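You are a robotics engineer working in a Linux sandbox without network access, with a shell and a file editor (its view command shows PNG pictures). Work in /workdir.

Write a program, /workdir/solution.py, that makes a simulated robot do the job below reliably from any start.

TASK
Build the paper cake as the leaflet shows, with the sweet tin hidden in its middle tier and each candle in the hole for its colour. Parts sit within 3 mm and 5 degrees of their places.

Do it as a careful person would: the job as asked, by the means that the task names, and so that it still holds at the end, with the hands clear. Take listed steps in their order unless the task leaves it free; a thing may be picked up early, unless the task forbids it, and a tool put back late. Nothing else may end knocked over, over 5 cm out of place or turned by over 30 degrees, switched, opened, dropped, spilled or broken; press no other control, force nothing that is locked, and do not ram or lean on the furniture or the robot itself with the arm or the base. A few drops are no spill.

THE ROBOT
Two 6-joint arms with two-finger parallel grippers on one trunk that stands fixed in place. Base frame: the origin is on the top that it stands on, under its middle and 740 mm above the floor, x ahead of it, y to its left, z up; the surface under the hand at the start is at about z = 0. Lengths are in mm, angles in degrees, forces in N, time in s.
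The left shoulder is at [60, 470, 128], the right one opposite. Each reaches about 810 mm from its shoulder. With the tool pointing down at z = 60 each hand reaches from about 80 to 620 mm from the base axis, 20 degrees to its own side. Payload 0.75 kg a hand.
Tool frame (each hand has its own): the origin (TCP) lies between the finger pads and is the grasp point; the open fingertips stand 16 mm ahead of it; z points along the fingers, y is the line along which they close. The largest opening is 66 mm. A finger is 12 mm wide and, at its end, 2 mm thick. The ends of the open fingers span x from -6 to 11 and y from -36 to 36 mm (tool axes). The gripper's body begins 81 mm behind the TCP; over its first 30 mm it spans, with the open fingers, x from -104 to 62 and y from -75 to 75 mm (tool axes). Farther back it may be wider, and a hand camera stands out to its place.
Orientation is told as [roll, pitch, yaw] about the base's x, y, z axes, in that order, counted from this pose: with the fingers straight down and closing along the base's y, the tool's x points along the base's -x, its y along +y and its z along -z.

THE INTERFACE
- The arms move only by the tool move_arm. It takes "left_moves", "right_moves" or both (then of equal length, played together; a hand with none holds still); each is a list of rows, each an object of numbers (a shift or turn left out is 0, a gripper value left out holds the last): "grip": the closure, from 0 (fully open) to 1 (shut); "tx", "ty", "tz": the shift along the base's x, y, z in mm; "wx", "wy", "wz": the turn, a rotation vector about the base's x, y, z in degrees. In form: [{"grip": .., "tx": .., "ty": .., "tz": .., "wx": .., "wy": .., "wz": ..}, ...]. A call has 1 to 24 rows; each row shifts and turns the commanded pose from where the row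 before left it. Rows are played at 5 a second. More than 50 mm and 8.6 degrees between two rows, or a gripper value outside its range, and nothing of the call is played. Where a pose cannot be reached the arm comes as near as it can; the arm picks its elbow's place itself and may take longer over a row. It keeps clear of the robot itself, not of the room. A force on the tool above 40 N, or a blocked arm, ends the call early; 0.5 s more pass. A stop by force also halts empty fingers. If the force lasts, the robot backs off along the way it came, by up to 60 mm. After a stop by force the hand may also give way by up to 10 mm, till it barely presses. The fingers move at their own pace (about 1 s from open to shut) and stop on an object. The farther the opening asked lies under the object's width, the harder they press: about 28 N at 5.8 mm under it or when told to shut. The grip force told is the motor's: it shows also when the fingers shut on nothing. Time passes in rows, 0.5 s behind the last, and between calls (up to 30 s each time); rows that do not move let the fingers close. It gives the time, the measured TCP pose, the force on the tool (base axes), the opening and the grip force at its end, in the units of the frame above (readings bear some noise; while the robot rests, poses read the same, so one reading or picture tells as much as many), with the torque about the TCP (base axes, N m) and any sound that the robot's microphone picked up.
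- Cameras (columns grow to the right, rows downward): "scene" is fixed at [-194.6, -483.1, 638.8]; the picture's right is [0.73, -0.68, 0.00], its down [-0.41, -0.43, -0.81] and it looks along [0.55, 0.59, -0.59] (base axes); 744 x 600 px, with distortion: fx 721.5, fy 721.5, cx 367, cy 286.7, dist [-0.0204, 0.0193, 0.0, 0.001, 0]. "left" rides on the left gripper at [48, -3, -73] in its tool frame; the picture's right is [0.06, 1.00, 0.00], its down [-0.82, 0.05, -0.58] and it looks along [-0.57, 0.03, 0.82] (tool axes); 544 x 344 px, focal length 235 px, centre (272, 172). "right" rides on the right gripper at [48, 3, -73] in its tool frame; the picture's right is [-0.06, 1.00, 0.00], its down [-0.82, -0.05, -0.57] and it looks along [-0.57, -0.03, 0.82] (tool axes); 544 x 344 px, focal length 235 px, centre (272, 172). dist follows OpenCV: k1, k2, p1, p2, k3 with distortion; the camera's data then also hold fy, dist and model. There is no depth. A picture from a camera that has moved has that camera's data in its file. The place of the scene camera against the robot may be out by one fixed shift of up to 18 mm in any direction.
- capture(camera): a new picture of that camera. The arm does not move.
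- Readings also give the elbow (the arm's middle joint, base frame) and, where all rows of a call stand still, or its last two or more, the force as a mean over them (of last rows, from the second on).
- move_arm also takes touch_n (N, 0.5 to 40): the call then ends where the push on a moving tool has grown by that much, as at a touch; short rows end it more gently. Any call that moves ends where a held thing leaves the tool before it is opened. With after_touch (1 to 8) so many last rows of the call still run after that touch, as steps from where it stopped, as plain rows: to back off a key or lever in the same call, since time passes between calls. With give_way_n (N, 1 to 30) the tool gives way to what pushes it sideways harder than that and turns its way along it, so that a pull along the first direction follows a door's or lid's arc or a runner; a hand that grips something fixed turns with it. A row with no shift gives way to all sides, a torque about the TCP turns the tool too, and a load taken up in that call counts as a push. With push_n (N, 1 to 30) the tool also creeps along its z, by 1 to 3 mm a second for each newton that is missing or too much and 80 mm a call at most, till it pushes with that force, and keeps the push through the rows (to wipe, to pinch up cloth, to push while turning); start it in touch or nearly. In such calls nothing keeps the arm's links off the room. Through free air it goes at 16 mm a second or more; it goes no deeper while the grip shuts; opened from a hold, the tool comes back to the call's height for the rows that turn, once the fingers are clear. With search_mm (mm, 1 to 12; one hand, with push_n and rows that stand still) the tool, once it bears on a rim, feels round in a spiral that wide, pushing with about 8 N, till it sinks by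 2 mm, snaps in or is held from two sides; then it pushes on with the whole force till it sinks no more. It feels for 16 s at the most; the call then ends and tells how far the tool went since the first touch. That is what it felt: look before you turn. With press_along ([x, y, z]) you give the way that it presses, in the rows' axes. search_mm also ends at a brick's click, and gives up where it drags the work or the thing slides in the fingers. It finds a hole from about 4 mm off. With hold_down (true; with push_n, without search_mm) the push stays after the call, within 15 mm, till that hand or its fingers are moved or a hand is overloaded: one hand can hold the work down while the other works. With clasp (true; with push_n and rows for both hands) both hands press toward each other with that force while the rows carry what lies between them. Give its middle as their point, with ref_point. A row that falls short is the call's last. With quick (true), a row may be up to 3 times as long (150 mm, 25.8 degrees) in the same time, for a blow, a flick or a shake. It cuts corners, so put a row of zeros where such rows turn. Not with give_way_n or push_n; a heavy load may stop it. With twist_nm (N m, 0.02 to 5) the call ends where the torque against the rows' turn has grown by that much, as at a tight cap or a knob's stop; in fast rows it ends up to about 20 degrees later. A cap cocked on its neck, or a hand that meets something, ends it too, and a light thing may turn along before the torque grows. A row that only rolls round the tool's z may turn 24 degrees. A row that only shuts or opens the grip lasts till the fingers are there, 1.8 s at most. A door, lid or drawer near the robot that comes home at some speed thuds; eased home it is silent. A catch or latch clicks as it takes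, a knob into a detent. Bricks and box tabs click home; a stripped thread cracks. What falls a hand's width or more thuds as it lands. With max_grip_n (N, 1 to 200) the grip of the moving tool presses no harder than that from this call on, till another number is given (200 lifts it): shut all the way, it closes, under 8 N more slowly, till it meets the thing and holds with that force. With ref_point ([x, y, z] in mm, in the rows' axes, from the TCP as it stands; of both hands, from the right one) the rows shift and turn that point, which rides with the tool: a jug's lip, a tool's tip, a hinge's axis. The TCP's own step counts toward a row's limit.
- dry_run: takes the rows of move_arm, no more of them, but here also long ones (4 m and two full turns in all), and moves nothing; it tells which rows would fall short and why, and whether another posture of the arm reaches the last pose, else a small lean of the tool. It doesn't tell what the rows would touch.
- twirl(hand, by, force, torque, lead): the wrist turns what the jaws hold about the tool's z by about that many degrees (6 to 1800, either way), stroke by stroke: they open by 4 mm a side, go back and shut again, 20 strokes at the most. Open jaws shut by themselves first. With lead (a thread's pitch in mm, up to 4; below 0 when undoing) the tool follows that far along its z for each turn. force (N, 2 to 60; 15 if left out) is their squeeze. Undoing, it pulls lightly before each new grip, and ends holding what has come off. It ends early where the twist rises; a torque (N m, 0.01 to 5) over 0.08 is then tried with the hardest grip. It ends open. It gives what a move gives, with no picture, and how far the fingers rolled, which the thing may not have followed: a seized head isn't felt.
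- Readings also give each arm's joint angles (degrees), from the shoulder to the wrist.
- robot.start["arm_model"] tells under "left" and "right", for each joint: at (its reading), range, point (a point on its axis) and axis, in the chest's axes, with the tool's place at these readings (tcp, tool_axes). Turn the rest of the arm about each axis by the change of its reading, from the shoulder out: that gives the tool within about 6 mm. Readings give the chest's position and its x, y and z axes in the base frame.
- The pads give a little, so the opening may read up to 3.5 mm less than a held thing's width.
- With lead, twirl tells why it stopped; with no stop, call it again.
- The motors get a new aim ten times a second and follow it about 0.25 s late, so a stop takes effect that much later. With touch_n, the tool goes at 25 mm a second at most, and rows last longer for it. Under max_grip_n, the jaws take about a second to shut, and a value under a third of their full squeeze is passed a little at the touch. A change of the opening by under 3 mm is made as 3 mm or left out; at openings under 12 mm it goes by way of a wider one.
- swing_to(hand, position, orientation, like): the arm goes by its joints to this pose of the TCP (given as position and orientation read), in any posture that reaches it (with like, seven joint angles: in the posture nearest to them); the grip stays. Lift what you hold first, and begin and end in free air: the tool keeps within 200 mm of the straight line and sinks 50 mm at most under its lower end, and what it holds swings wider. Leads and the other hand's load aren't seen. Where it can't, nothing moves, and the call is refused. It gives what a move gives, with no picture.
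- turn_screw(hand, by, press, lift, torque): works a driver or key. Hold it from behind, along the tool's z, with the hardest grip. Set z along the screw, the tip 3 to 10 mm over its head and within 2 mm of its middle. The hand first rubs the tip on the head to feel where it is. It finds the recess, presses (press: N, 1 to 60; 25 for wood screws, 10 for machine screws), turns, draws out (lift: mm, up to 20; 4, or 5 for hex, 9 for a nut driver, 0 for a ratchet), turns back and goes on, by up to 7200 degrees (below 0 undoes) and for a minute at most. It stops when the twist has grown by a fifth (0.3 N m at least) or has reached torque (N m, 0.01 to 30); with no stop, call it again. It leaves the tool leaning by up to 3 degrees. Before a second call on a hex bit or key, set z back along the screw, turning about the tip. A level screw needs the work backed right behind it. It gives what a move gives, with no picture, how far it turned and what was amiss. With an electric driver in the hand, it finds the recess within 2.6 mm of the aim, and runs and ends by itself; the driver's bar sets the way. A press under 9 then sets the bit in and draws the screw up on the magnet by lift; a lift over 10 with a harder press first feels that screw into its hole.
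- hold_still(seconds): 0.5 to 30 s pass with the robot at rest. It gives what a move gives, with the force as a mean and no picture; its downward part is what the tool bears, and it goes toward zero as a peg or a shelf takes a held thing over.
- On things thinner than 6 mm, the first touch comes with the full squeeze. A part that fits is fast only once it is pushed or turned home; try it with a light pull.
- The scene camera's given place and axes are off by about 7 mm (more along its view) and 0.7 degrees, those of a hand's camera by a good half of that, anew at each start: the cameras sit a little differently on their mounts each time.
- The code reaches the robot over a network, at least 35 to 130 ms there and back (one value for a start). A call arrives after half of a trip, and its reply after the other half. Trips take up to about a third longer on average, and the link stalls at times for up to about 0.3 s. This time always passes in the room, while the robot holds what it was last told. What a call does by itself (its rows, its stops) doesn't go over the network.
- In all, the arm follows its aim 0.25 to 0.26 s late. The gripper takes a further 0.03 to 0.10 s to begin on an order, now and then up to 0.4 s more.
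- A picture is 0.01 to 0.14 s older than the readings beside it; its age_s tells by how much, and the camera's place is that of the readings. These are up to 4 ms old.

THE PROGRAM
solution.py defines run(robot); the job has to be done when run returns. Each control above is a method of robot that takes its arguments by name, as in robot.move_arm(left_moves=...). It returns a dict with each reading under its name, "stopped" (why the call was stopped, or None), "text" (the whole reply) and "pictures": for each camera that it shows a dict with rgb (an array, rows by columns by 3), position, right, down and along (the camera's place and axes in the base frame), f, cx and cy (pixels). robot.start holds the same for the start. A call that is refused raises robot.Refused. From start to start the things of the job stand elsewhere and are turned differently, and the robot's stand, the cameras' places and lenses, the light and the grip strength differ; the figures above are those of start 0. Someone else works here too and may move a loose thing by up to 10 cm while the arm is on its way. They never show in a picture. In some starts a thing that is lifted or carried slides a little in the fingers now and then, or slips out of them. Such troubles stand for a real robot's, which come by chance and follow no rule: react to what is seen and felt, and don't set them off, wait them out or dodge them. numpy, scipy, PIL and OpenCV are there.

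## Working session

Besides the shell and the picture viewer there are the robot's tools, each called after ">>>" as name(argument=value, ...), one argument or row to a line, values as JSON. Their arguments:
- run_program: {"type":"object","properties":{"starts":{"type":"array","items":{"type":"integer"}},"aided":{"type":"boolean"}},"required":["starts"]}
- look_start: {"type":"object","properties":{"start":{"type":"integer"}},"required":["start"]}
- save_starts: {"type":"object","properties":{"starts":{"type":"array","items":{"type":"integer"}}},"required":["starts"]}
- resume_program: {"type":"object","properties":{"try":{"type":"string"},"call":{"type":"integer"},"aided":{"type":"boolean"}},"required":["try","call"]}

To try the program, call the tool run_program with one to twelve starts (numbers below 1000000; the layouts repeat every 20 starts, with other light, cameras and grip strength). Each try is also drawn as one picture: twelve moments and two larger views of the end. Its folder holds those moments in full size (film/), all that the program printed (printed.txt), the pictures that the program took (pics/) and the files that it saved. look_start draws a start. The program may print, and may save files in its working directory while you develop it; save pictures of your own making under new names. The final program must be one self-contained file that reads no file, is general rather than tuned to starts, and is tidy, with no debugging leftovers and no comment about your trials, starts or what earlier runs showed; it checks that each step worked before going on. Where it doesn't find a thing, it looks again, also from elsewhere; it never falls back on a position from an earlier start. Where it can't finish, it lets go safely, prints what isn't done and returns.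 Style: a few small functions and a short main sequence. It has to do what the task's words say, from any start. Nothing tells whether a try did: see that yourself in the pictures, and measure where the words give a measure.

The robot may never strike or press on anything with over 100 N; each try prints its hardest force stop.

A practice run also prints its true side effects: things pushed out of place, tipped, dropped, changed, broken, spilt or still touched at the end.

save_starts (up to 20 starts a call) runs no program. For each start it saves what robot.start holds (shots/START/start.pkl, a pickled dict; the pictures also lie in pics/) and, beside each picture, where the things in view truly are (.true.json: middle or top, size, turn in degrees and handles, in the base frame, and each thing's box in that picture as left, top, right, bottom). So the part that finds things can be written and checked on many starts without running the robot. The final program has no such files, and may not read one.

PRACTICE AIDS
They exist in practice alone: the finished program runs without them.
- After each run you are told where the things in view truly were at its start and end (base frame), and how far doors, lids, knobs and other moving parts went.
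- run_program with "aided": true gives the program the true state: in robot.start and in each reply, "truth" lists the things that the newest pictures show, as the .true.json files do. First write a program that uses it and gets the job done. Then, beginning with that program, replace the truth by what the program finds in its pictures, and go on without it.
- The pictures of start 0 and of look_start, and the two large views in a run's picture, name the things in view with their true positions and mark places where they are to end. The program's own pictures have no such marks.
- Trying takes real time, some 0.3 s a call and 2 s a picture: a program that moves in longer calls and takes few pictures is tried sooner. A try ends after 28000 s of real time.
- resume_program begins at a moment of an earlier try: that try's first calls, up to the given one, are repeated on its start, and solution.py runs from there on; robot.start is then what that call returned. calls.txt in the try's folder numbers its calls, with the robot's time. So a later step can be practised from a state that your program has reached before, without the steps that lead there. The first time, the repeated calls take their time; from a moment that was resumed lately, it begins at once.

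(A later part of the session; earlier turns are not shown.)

View /workdir/v/a.png

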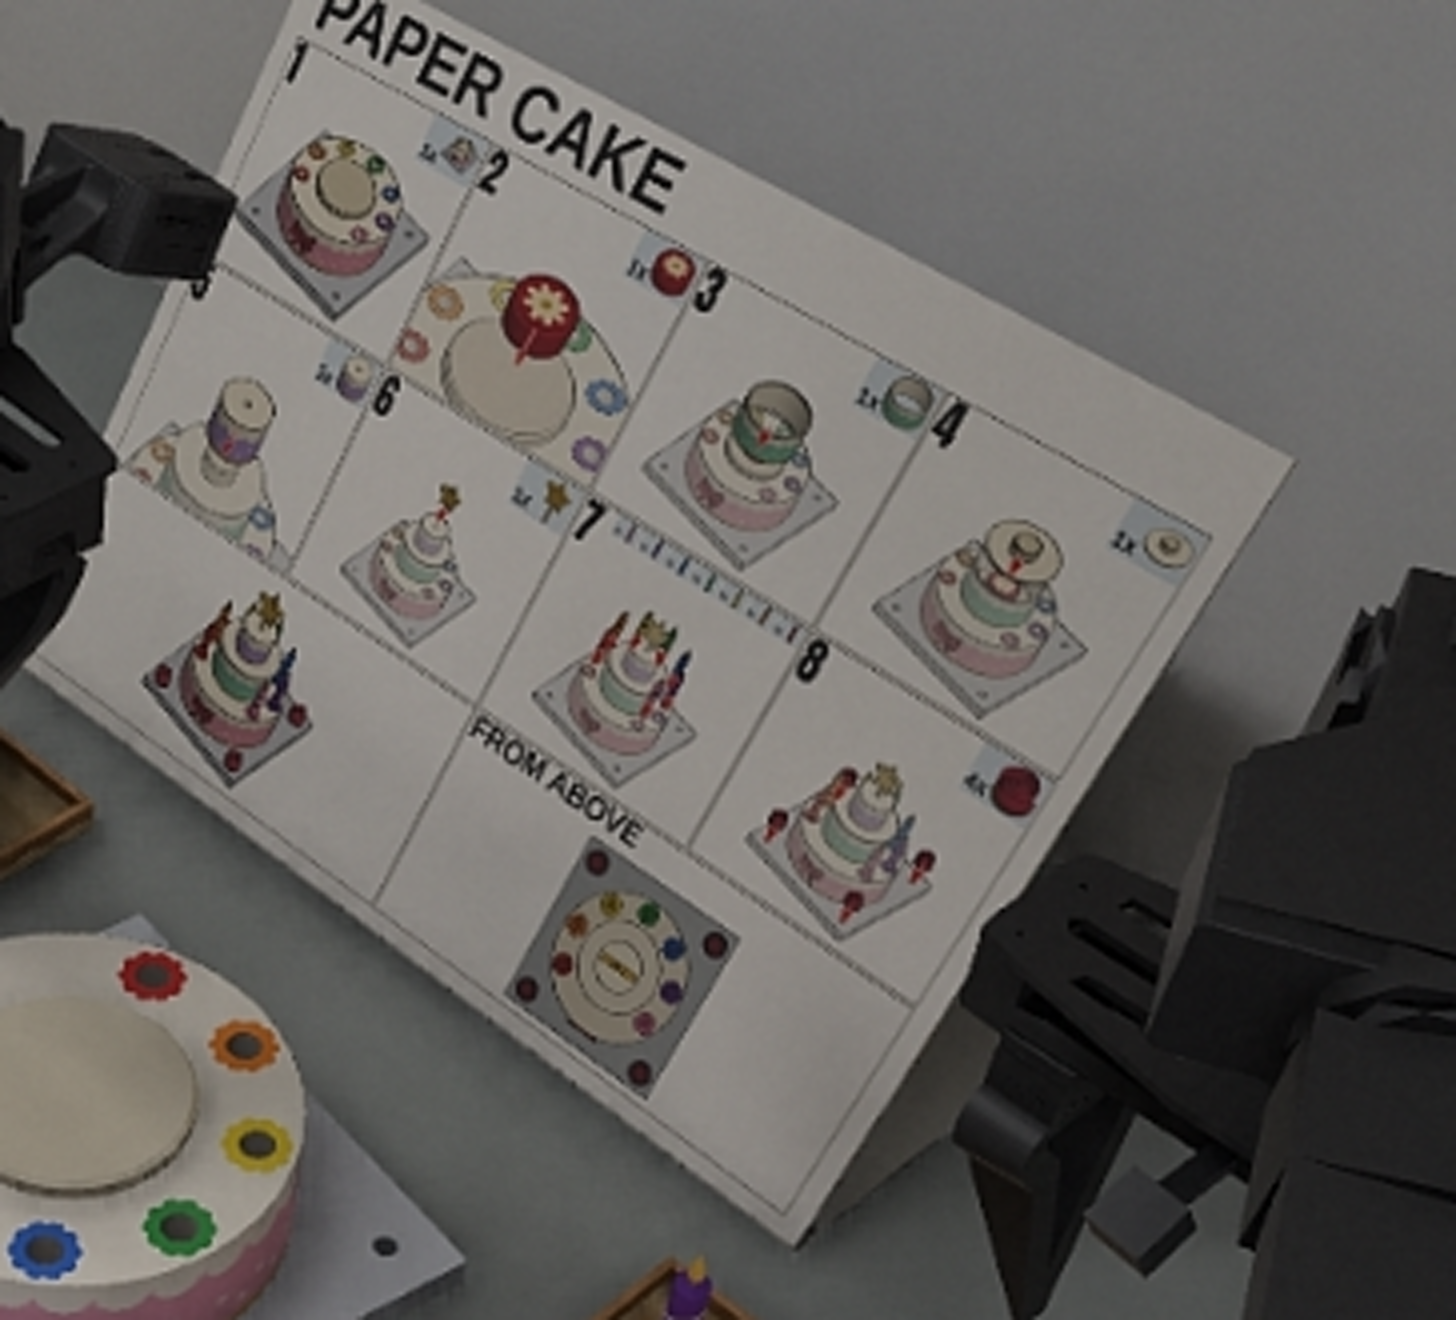

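View /workdir/v/b.png

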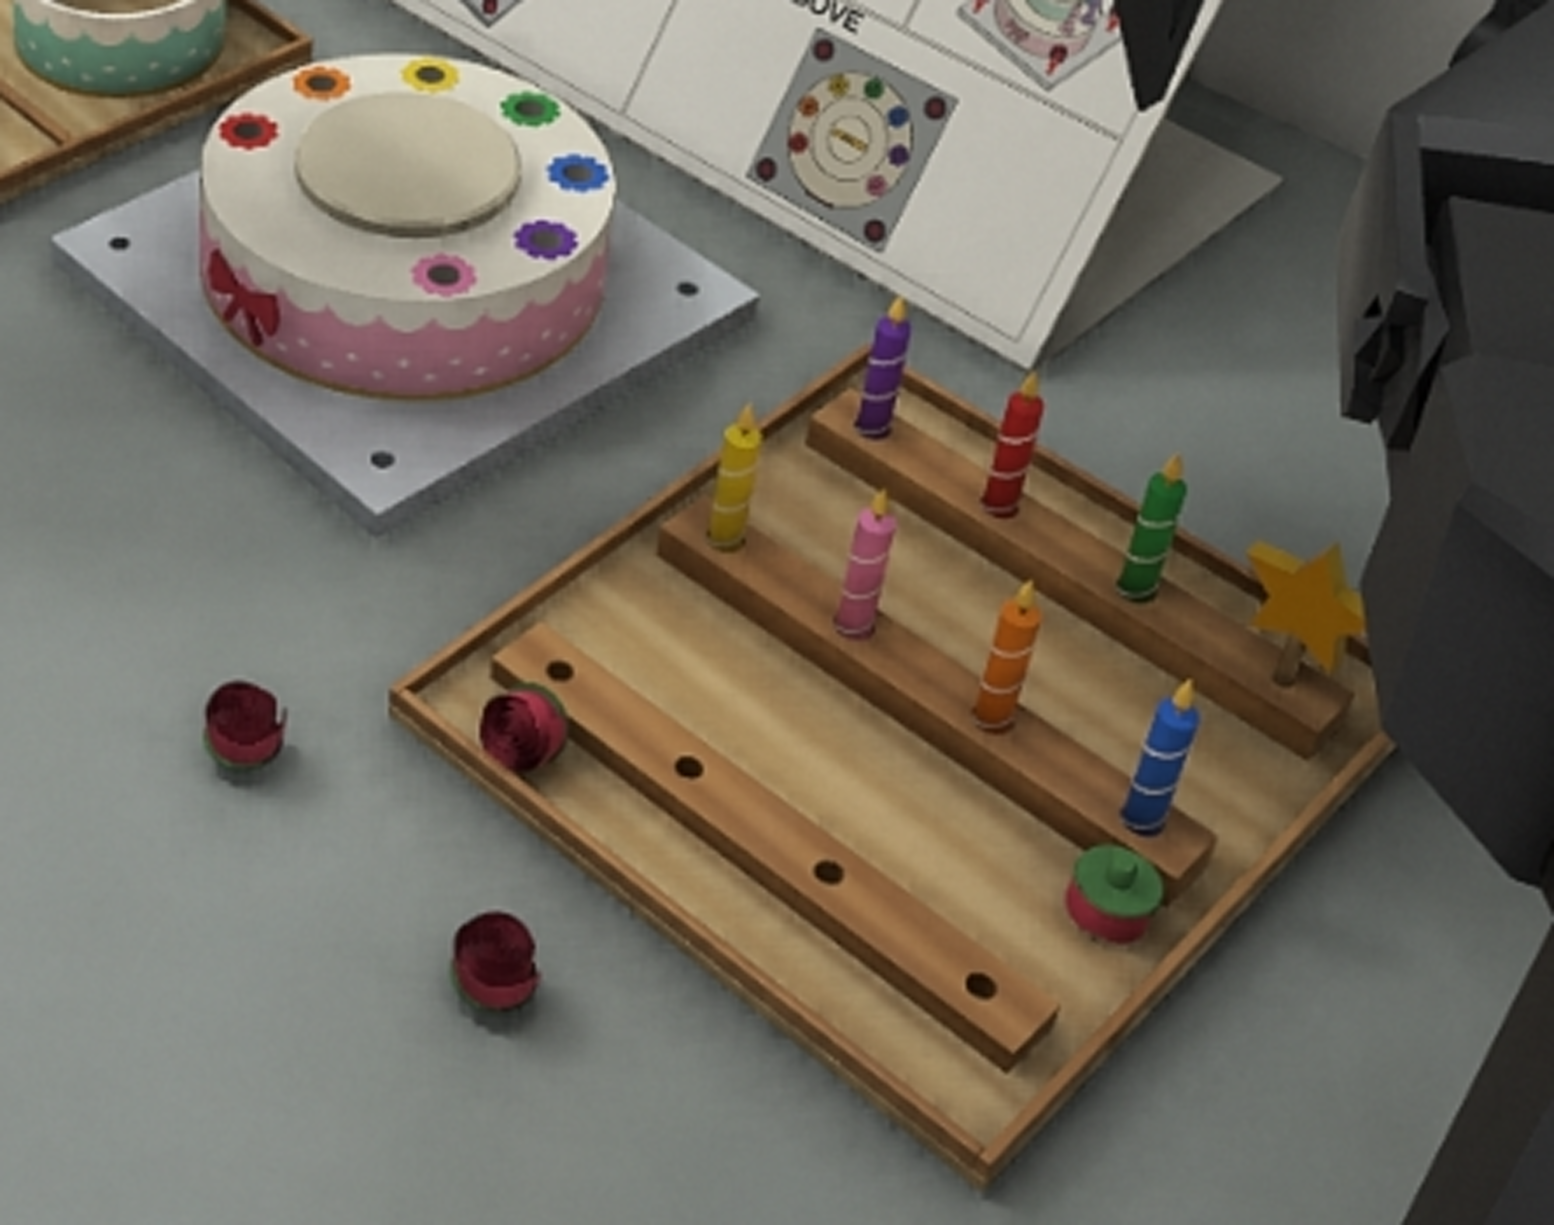

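```bash
cd /workdir; cat > solution.py <<'E'
import numpy as np, time, os, pickle, sys
from scipy.spatial.transform import Rotation as Rot
R0=np.diag([-1.,1,-1])
def run(robot):
    print(os.getcwd(), os.listdir('.'), os.path.exists('/workdir/shots'), os.cpu_count(), sys.version)
    print([a for a in dir(robot) if not a.startswith('_')])
    print(robot.start.get('truth'))
    st={h:[np.array(robot.start[h+'_position']),Rot.from_euler('xyz',robot.start[h+'_orientation'],degrees=True)] for h in('left','right')}
    log=[]
    def go(h,p,rpy=(0,0,0)):
        p0,r0=st[h]; r=Rot.from_euler('xyz',rpy,degrees=True)
        d=np.array(p)-p0; w=(r*r0.inv()).as_rotvec(degrees=True)
        n=int(max(np.linalg.norm(d)/35,np.linalg.norm(w)/8))+1
        rows=[dict(zip(('tx','ty','tz','wx','wy','wz'),map(float,np.r_[d,w]/n)))]*n
        t=time.time()
        o=robot.move_arm(**{h+'_moves':rows})
        st[h]=[np.array(p,float),r]
        print(h,p,rpy,'->',o[h+'_position'],o[h+'_orientation'],o[h+'_contact_force'],o['stopped'],list(o['pictures']),o['time_s'],round(time.time()-t,2))
        return o
    def cap(c):
        t=time.time()
        o=robot.capture(camera=c); print('cap',round(time.time()-t,2),list(o.keys()) if not log else '',o['time_s'] if 'time_s' in o else None)
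        log.append(o); return o
    o=go('left',[350,44,200]); print(o['text'])
    o=cap('left'); print(o['text'])
    go('left',[370,44,130]); cap('left')
    go('left',[430,140,260]); cap('left')
    go('left',[470,140,220]); cap('left')
    go('left',[470,-50,220]); cap('left')
    go('left',[450,-50,140]); cap('left')
    go('left',[450,140,140]); cap('left')
    go('left',[380,250,120]); cap('left')
    go('left',[390,380,90]); cap('left')
    go('left',[270,380,90]); cap('left')
    go('left',[260,260,90]); cap('left')
    go('right',[400,-300,130]); cap('right')
    go('right',[300,-300,120]); cap('right')
    go('right',[280,-300,70]); cap('right')
    go('right',[190,-160,70]); cap('right')
    go('right',[150,-90,60]); cap('right')
    cap('scene')
    pickle.dump(log,open('log.pkl','wb'))
E
```

```text
(no output)
```

>>> run_program(
  starts=[0],
  aided=true,
)

```text
start 0: the program ran to its end; ended at 24 s after 33 calls; force stops 0; side effects: none; picture: runs/003_start0/film.png
truly, at the start (base frame, mm): paper cake base middle [400.0, 44.0, 34.0], turned -95.0 degrees; middle tier drum middle [430.0, 247.0, 29.0], turned -95.0 degrees; sweet tin middle [418.0, 389.0, 17.0], turned 56.0 degrees; tier lid middle [296.0, 258.0, 20.0], turned -95.0 degrees; top tier middle [307.0, 374.0, 27.0], turned -95.0 degrees; star topper middle [445.0, -308.0, 45.0], turned -91.0 degrees; red paper candle middle [447.0, -200.0, 46.0], turned -91.0 degrees; orange paper candle middle [361.0, -252.0, 46.0], turned -91.0 degrees; yellow paper candle middle [363.0, -144.0, 46.0], turned -91.0 degrees; green paper candle middle [446.0, -254.0, 46.0], turned -91.0 degrees; blue paper candle middle [360.0, -306.0, 46.0], turned -91.0 degrees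; purple paper candle middle [448.0, -146.0, 46.0], turned -91.0 degrees; pink paper candle middle [362.0, -198.0, 46.0], turned -91.0 degrees; paper rose middle [189.0, -86.0, 12.0], turned -24.0 degrees; paper rose middle [251.0, -151.0, 21.0], turned -65.0 degrees; paper rose middle [332.0, -314.0, 20.0], turned -19.0 degrees
truly, at the end (base frame, mm): paper cake base middle [400.0, 44.0, 34.0], turned -95.0 degrees; middle tier drum middle [430.0, 247.0, 29.0], turned -95.0 degrees; sweet tin middle [418.0, 389.0, 17.0], turned 56.0 degrees; tier lid middle [296.0, 258.0, 20.0], turned -95.0 degrees; top tier middle [307.0, 374.0, 27.0], turned -95.0 degrees; orange paper candle middle [361.0, -252.0, 46.0], turned -91.0 degrees; yellow paper candle middle [363.0, -144.0, 46.0], turned -91.0 degrees; blue paper candle middle [360.0, -306.0, 46.0], turned -91.0 degrees; pink paper candle middle [362.0, -198.0, 46.0], turned -91.0 degrees; paper rose middle [189.0, -86.0, 12.0], turned -24.0 degrees; paper rose middle [251.0, -151.0, 21.0], turned -65.0 degrees; paper rose middle [332.0, -314.0, 20.0], turned -19.0 degrees; paper rose middle [181.0, -201.0, 12.0], turned -64.0 degrees; tier tray middle [366.0, 304.0, 8.0], turned -95.0 degrees; candle tray middle [362.0, -225.0, 11.0], turned -91.0 degrees
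ft_grip_force: 0.0
left_joint angles: [55.8, 34.9, 0.0, 42.3, 0.1, 102.3, 56.0]
left_elbow: [184.2, 287.9, 340.0]
right_position: [361.5, -286.2, 276.7]
right_orientation: [-0.8, 0.9, 0.0]
right_contact_force: [0.6, 0.8, -0.1]
right_torque: [0.01, 0.06, 0.04]
right_opening: 65.9
right_grip_force: 0.0
right_joint angles: [31.5, 0.3, 0.0, 80.4, -0.2, 100.5, 31.3]
right_elbow: [112.1, -437.9, 428.1]
left joints allow a turn about the tool's z of: [230.0, -120.0]
chest position: [0.1, 0.0, 127.9]
chest axes: [[1.0, 0.0, 0.0], [0.0, 1.0, 0.0], [0.0, 0.0, 1.0]]
cap 0.38 ['stopped', 'text', 'taken', 'truth', 'pictures'] None
taken
left [370, 44, 130] (0, 0, 0) -> [367.0, 43.6, 137.9] [-0.5, -0.3, -0.1] [0.7, -1.2, 2.7] None [] 2.5 0.38
cap 0.29  None
left [430, 140, 260] (0, 0, 0) -> [430.0, 140.9, 260.7] [-0.1, 0.5, 0.2] [-12.6, 9.7, -7.8] None [] 4.3 0.48
cap 0.31  None
left [470, 140, 220] (0, 0, 0) -> [467.9, 141.1, 221.0] [-0.1, 0.7, 0.1] [-13.3, 9.9, -6.7] None [] 5.4 0.31
cap 0.55  None
left [470, -50, 220] (0, 0, 0) -> [472.3, 137.4, 220.2] [-0.2, 0.5, 0.1] [-4.0, 4.5, -1.5] None [] 6.4 0.25
cap 0.27  None
left [450, -50, 140] (0, 0, 0) -> [452.3, 136.4, 133.3] [0.0, 1.0, 0.0] [12.9, -9.4, 1.9] None [] 7.8 0.38
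cap 0.26  None
left [450, 140, 140] (0, 0, 0) -> [449.6, 324.1, 138.2] [-0.6, 1.0, 0.2] [10.1, -3.1, 0.3] None [] 9.8 0.48
cap 0.31  None
left [380, 250, 120] (0, 0, 0) -> [379.2, 433.0, 124.1] [-1.0, 0.7, 0.0] [8.0, -1.8, 1.0] None [] 11.3 0.43
cap 0.55  None
left [390, 380, 90] (0, 0, 0) -> [383.9, 560.7, 94.3] [-1.6, 0.7, 0.0] [-7.2, -2.9, -1.1] None [] 12.8 0.41
cap 0.32  None
left [270, 380, 90] (0, 0, 0) -> [271.4, 564.7, 97.0] [-1.5, 0.0, -0.1] [6.2, 2.0, 0.0] None [] 14.4 0.38
cap 0.28  None
left [260, 260, 90] (0, 0, 0) -> [258.7, 445.8, 98.7] [-1.2, -0.1, -0.1] [6.1, 0.5, 0.2] None [] 15.9 0.39
cap 0.29  None
right [400, -300, 130] (0, 0, 0) -> [398.0, -298.4, 133.7] [0.3, -0.6, 0.0] [0.7, 2.0, 4.1] None [] 17.8 0.49
cap 0.58  None
right [300, -300, 120] (0, 0, 0) -> [301.1, -302.4, 120.1] [0.0, 0.1, 0.0] [6.1, 2.8, 1.1] None [] 19.1 0.34
cap 0.27  None
right [280, -300, 70] (0, 0, 0) -> [280.2, -302.1, 76.2] [0.4, -0.6, -0.2] [1.1, 0.0, 3.7] None [] 20.3 0.31
cap 0.28  None
right [190, -160, 70] (0, 0, 0) -> [189.1, -167.5, 69.8] [-0.4, -0.3, 0.0] [-2.0, -6.7, -1.4] None [] 22.0 0.47
cap 0.29  None
right [150, -90, 60] (0, 0, 0) -> [150.8, -99.2, 60.0] [-0.5, -0.5, -0.1] [-1.5, -7.4, -0.5] None [] 23.4 0.38
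cap 0.53  None
cap 0.65  None
```

```bash
cd /workdir; ls runs/003_start0 runs/003_start0/*/; head -c 5000 runs/003_start0/printed.txt; cat runs/003_start0/calls.txt | head
```

```text
runs/003_start0:
calls.txt
film
film.png
log.pkl
pics
printed.txt
solution.py

runs/003_start0/film/:
00_0s.png
01_5s.png
02_5s.png
03_11s.png
04_11s.png
05_18s.png
06_18s.png
07_23s.png
08_23s.png
09_24s.png
10_24s.png
11_24s.png

runs/003_start0/pics/:
000_left.json
000_left.png
000_right.json
000_right.png
000_scene.json
000_scene.png
002_left.json
002_left.png
004_left.json
004_left.png
006_left.json
006_left.png
009_left.json
009_left.png
011_left.json
011_left.png
013_left.json
013_left.png
015_left.json
015_left.png
018_left.json
018_left.png
020_left.json
020_left.png
022_left.json
022_left.png
024_left.json
024_left.png
027_right.json
027_right.png
029_right.json
029_right.png
031_right.json
031_right.png
033_right.json
033_right.png
036_right.json
036_right.png
037_scene.json
037_scene.png
/workdir/runs/003_start0 ['.link', 'solution.py', 'printed.txt', 'pics'] True 2 3.13.15 (main, Aug  5 2026, 12:25:43) [GCC 15.3.0]
['Refused', 'start']
[{'name': 'paper cake base', 'centre': [400.0, 44.0, 34.0], 'size': [200.0, 200.0, 68.0], 'yaw': -95.0, 'tilt': 0, 'foot_top_z': [0.0, 68.0]}, {'name': 'middle tier drum', 'centre': [430.0, 247.0, 29.0], 'size': [94.0, 94.0, 42.0], 'yaw': -95.0, 'tilt': 0, 'foot_top_z': [8.0, 50.0]}, {'name': 'sweet tin', 'centre': [418.0, 389.0, 17.0], 'size': [44.0, 44.0, 18.0], 'yaw': 56.0, 'tilt': 0, 'foot_top_z': [8.0, 26.0]}, {'name': 'tier lid', 'centre': [296.0, 258.0, 20.0], 'size': [98.0, 98.0, 24.0], 'yaw': -95.0, 'tilt': 0, 'foot_top_z': [8.0, 33.0]}, {'name': 'top tier', 'centre': [307.0, 374.0, 27.0], 'size': [54.0, 54.0, 38.0], 'yaw': -95.0, 'tilt':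 0, 'foot_top_z': [8.0, 46.0]}, {'name': 'star topper', 'centre': [445.0, -308.0, 45.0], 'size': [46.0, 8.0, 74.0], 'yaw': -91.0, 'tilt': 0, 'foot_top_z': [8.0, 82.0]}, {'name': 'red paper candle', 'centre': [447.0, -200.0, 46.0], 'size': [12.0, 12.0, 76.0], 'yaw': -91.0, 'tilt': 0, 'foot_top_z': [8.0, 84.0]}, {'name': 'orange paper candle', 'centre': [361.0, -252.0, 46.0], 'size': [12.0, 12.0, 76.0], 'yaw': -91.0, 'tilt': 0, 'foot_top_z': [8.0, 84.0]}, {'name': 'yellow paper candle', 'centre': [363.0, -144.0, 46.0], 'size': [12.0, 12.0, 76.0], 'yaw': -91.0, 'tilt': 0, 'foot_top_z': [8.0, 84.0]}, {'name': 'green paper candle', 'centre': [446.0, -254.0, 46.0], 'size': [12.0, 12.0, 76.0], 'yaw': -91.0, 'tilt': 0, 'foot_top_z': [8.0, 84.0]}, {'name': 'blue paper candle', 'centre': [360.0, -306.0, 46.0], 'size': [12.0, 12.0, 76.0], 'yaw': -91.0, 'tilt': 0, 'foot_top_z': [8.0, 84.0]}, {'name': 'purple paper candle', 'centre': [448.0, -146.0, 46.0], 'size': [12.0, 12.0, 76.0], 'yaw': -91.0, 'tilt': 0, 'foot_top_z': [8.0, 84.0]}, {'name': 'pink paper candle', 'centre': [362.0, -198.0, 46.0], 'size': [12.0, 12.0, 76.0], 'yaw': -91.0, 'tilt': 0, 'foot_top_z': [8.0, 84.0]}, {'name': 'paper rose', 'centre': [189.0, -86.0, 12.0], 'size': [27.0, 27.0, 24.0], 'yaw': -24.0, 'tilt': 0, 'foot_top_z': [0.0, 25.0]}, {'name': 'paper rose', 'centre': [251.0, -151.0, 21.0], 'size': [27.0, 27.0, 24.0], 'yaw': -65.0, 'tilt': 64, 'foot_top_z': [-2.0, 43.0]}, {'name': 'paper rose', 'centre': [332.0, -314.0, 20.0], 'size': [27.0, 27.0, 24.0], 'yaw': -19.0, 'tilt': 180, 'foot_top_z': [8.0, 33.0]}]
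left [350, 44, 200] (0, 0, 0) -> [348.8, 43.7, 207.4] [-0.5, -0.3, 0.2] [0.3, -2.2, 3.9] None [] 1.2 0.34
time_s: 1.2
left_position: [348.8, 43.7, 207.4]
left_orientation: [-0.5, -0.3, 0.2]
left_contact_force: [0.3, -2.2, 3.9]
left_torque: [0.07, 0.09, 0.1]
left_opening: 65.9
left_grip_force: 0.0
left_joint angles: [55.8, 34.9, 0.0, 42.3, 0.1, 102.3, 56.0]
left_elbow: [184.2, 287.9, 340.0]
right_position: [361.5, -286.2, 276.7]
right_orientation: [-0.8, 0.9, 0.0]
right_contact_force: [0.6, 0.8, -0.1]
right_torque: [0.01, 0.06, 0.04]
right_opening: 65.9
right_grip_force: 0.0
right_joint angles: [31.5, 0.3, 0.0, 80.4, -0.2, 100.5, 31.3]
right_elbow: [112.1, -437.9, 428.1]
left joints allow a turn about the tool's z of: [230.0, -120.0]
chest position: [0.1, 0.0, 127.9]
chest axes: [[1.0, 0.0, 0.0], [0.0, 1.0, 0.0], [0.0, 0.0, 1.0]]
cap 0.38 ['stopped', 'text', 'taken', 'truth', 'pictures'] None
taken
left [370, 44, 130] (0, 0, 0) -> [367.0, 43.6, 137.9] [-0.5, -0.3, -0.1] [0.7, -1.2, 2.7] None [] 2.5 0.38
cap 0.29  None
left [430, 140, 260] (0, 0, 0) -> [430.0, 140.9, 260.7] [-0.1, 0.5, 0.2] [-12.6, 9.7, -7.8] None [] 4.3 0.48
cap 0.31  None
left [470, 140, 220] (0, 0, 0) -> [467.9, 141.1, 221.0] [-0.1, 0.7, 0.1] [-13.3, 9.9, -6.7] None [] 5.4 0.31
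cap 0.55  None
left [470, -50, 220] (0, 0, 0) -> [472.3, 137.4, 220.2] [-0.2, 0.5, 0.1] [-4.0, 4.5, -1.5] None [] 6.4 0.25
cap 0.27  None
left [450, -50, 140] (0, 0, 0) -> [452.3, 136.4, 133.3] [0.0, 1.0, 0.0] [12.9, -9.4, 1.9] None [] 7.8 0.38
cap 0.26  None
left [450, 140, 140] (0, 0, 0) -> [449.6, 324.1, 138.2] [-0.6, 1.0, 0.2] [10.1, -3.1, 0.3] None [] 9.8 0.48
cap 0.31  None
left [380, 250, 120] (0, 0, 0) -> [379.2, 433.0, 124.1] [-1.0, 0.7, 0.0] [8.0, -1.8, 1.0] None [] 11.3 0.43
cap 0.55  None
left [390, 380, 90] (0, 0, 0) -> [383.9, 560.7, 94.3] [-1.6, 0.7, 0.0] [-7.2, -2.9, -1.1] None [] 12.8 0.41
cap 0.32  None
left [270, 380, 90] (0, 0, 0) -> [271.4, 564.7, 97.0] [-1.5, 0.0, -0.1] [6.2, 2.0, 0.0] None [] 14.4 0.38
cap 0.28  None
left [260, 260, 90] (0, 0, 0) -> [258.7, 445.8, 98.7] [-1.2, -0.1, -0.1] [6.1, 0.5, 0.2] None [] 15.9 0.39
cap 0.29  None
right [400, -300, 130] (0, 0, 0) -> [398.0, -298.4, 133.7] [0.3, -0.6, 0.0] [0.7, 2.0, 4.1] None [] 17.8 0.49
cap 0.58  None
right [300, -300, 120] (0, 0, 0) -> [301.1, -302.4, 120.1] [0.0, 0.1, 0.0] [6.1, 2.8, 1.1] None [] 19.1 0.34
cap 0.27  None
right [280, -300, 70] (0, 0, 0) -> [280.2, -302.1, 76.2] [0.4, -0.6, -0.2] [1.1, 0.0, 3.7] None [] 20.3 0.31
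cap 0.28  None
right [190, -160, 70] (0, 0, 0) -> [189.1, -167.5, 69.8] [-0.4, -0.3, 0.0] [-2.0, -6.1 1.2 s move_arm
2 1.3 s capture
3 2.5 s move_arm
4 2.7 s capture
5 4.3 s move_arm
6 4.4 s capture
7 5.4 s move_arm
8 5.5 s capture
9 6.4 s move_arm
10 6.5 s capture
```

View /workdir/runs/003_start0/film.png

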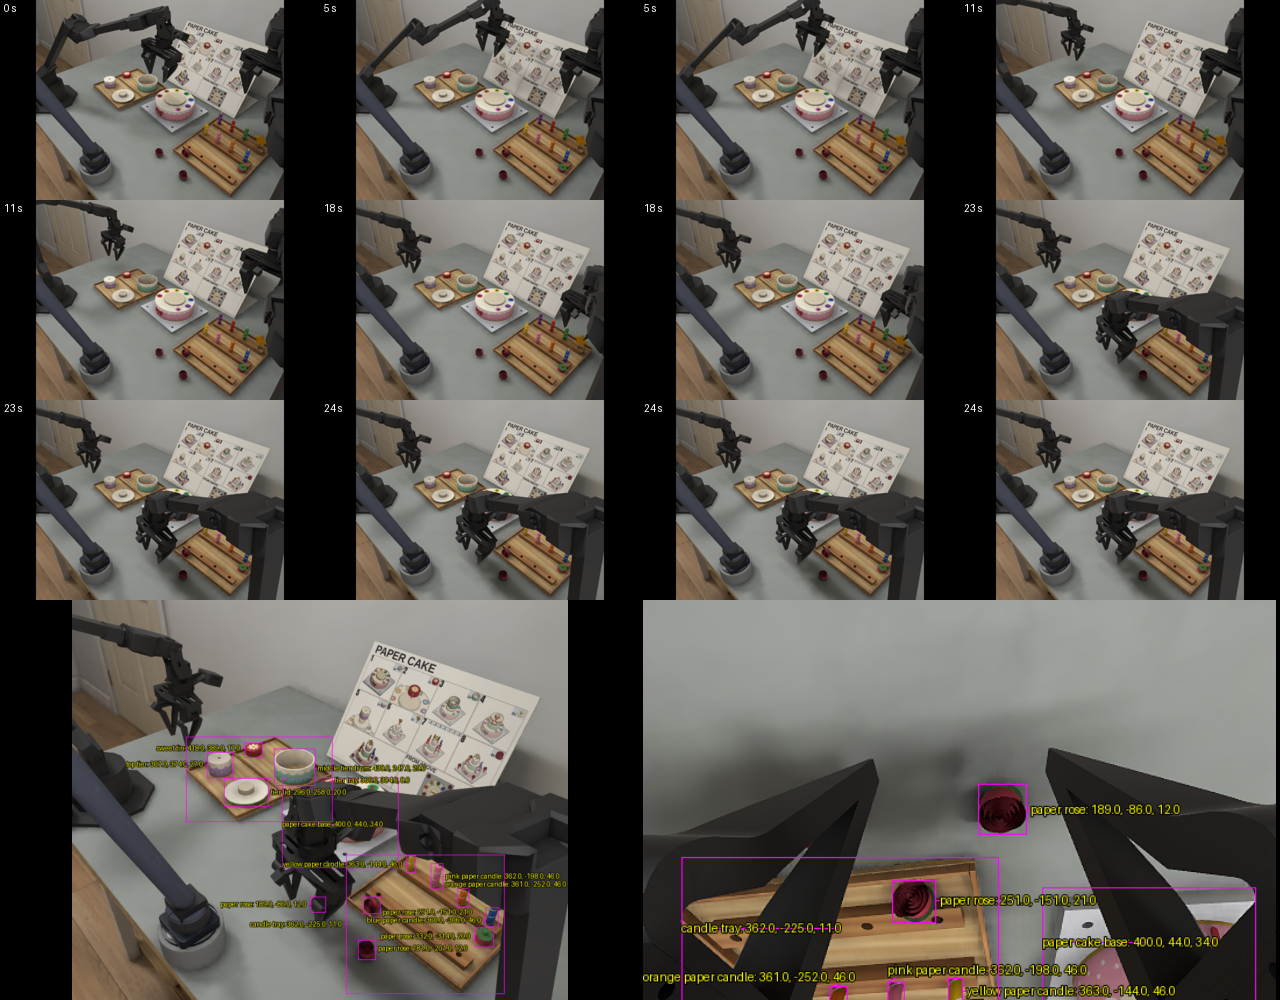

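```bash
cd /workdir; cat > mont.py <<'E'
import cv2,numpy as np,sys,glob
def mont(files,out,cols=3,scale=1.0,rot=False):
    ims=[]
    for f in files:
        im=cv2.imread(f) if isinstance(f,str) else f
        if rot: im=im[::-1,::-1].copy()
        im=cv2.resize(im,None,fx=scale,fy=scale,interpolation=cv2.INTER_CUBIC)
        if isinstance(f,str): cv2.putText(im,f.split('/')[-1][:-4],(4,14),0,0.5,(0,255,255),1)
        ims.append(im)
    h=max(i.shape[0] for i in ims);w=max(i.shape[1] for i in ims)
    ims=[cv2.copyMakeBorder(i,0,h-i.shape[0],0,w-i.shape[1],0) for i in ims]
    while len(ims)%cols: ims.append(ims[0]*0)
    cv2.imwrite(out,np.vstack([np.hstack(ims[i:i+cols]) for i in range(0,len(ims),cols)]))
if __name__=='__main__':
    # mont.py rundir cols scale n1 n2 ...
    d=sys.argv[1]; fs=[]
    for n in sys.argv[4:]:
        fs+=sorted(glob.glob(f'{d}/pics/{int(n):03d}_*.png'))
    mont(fs,'v/m.png',int(sys.argv[2]),float(sys.argv[3]))
E
python3 mont.py runs/003_start0 2 1.6 4 13 15 27 31 33
```

```text
(no output)
```

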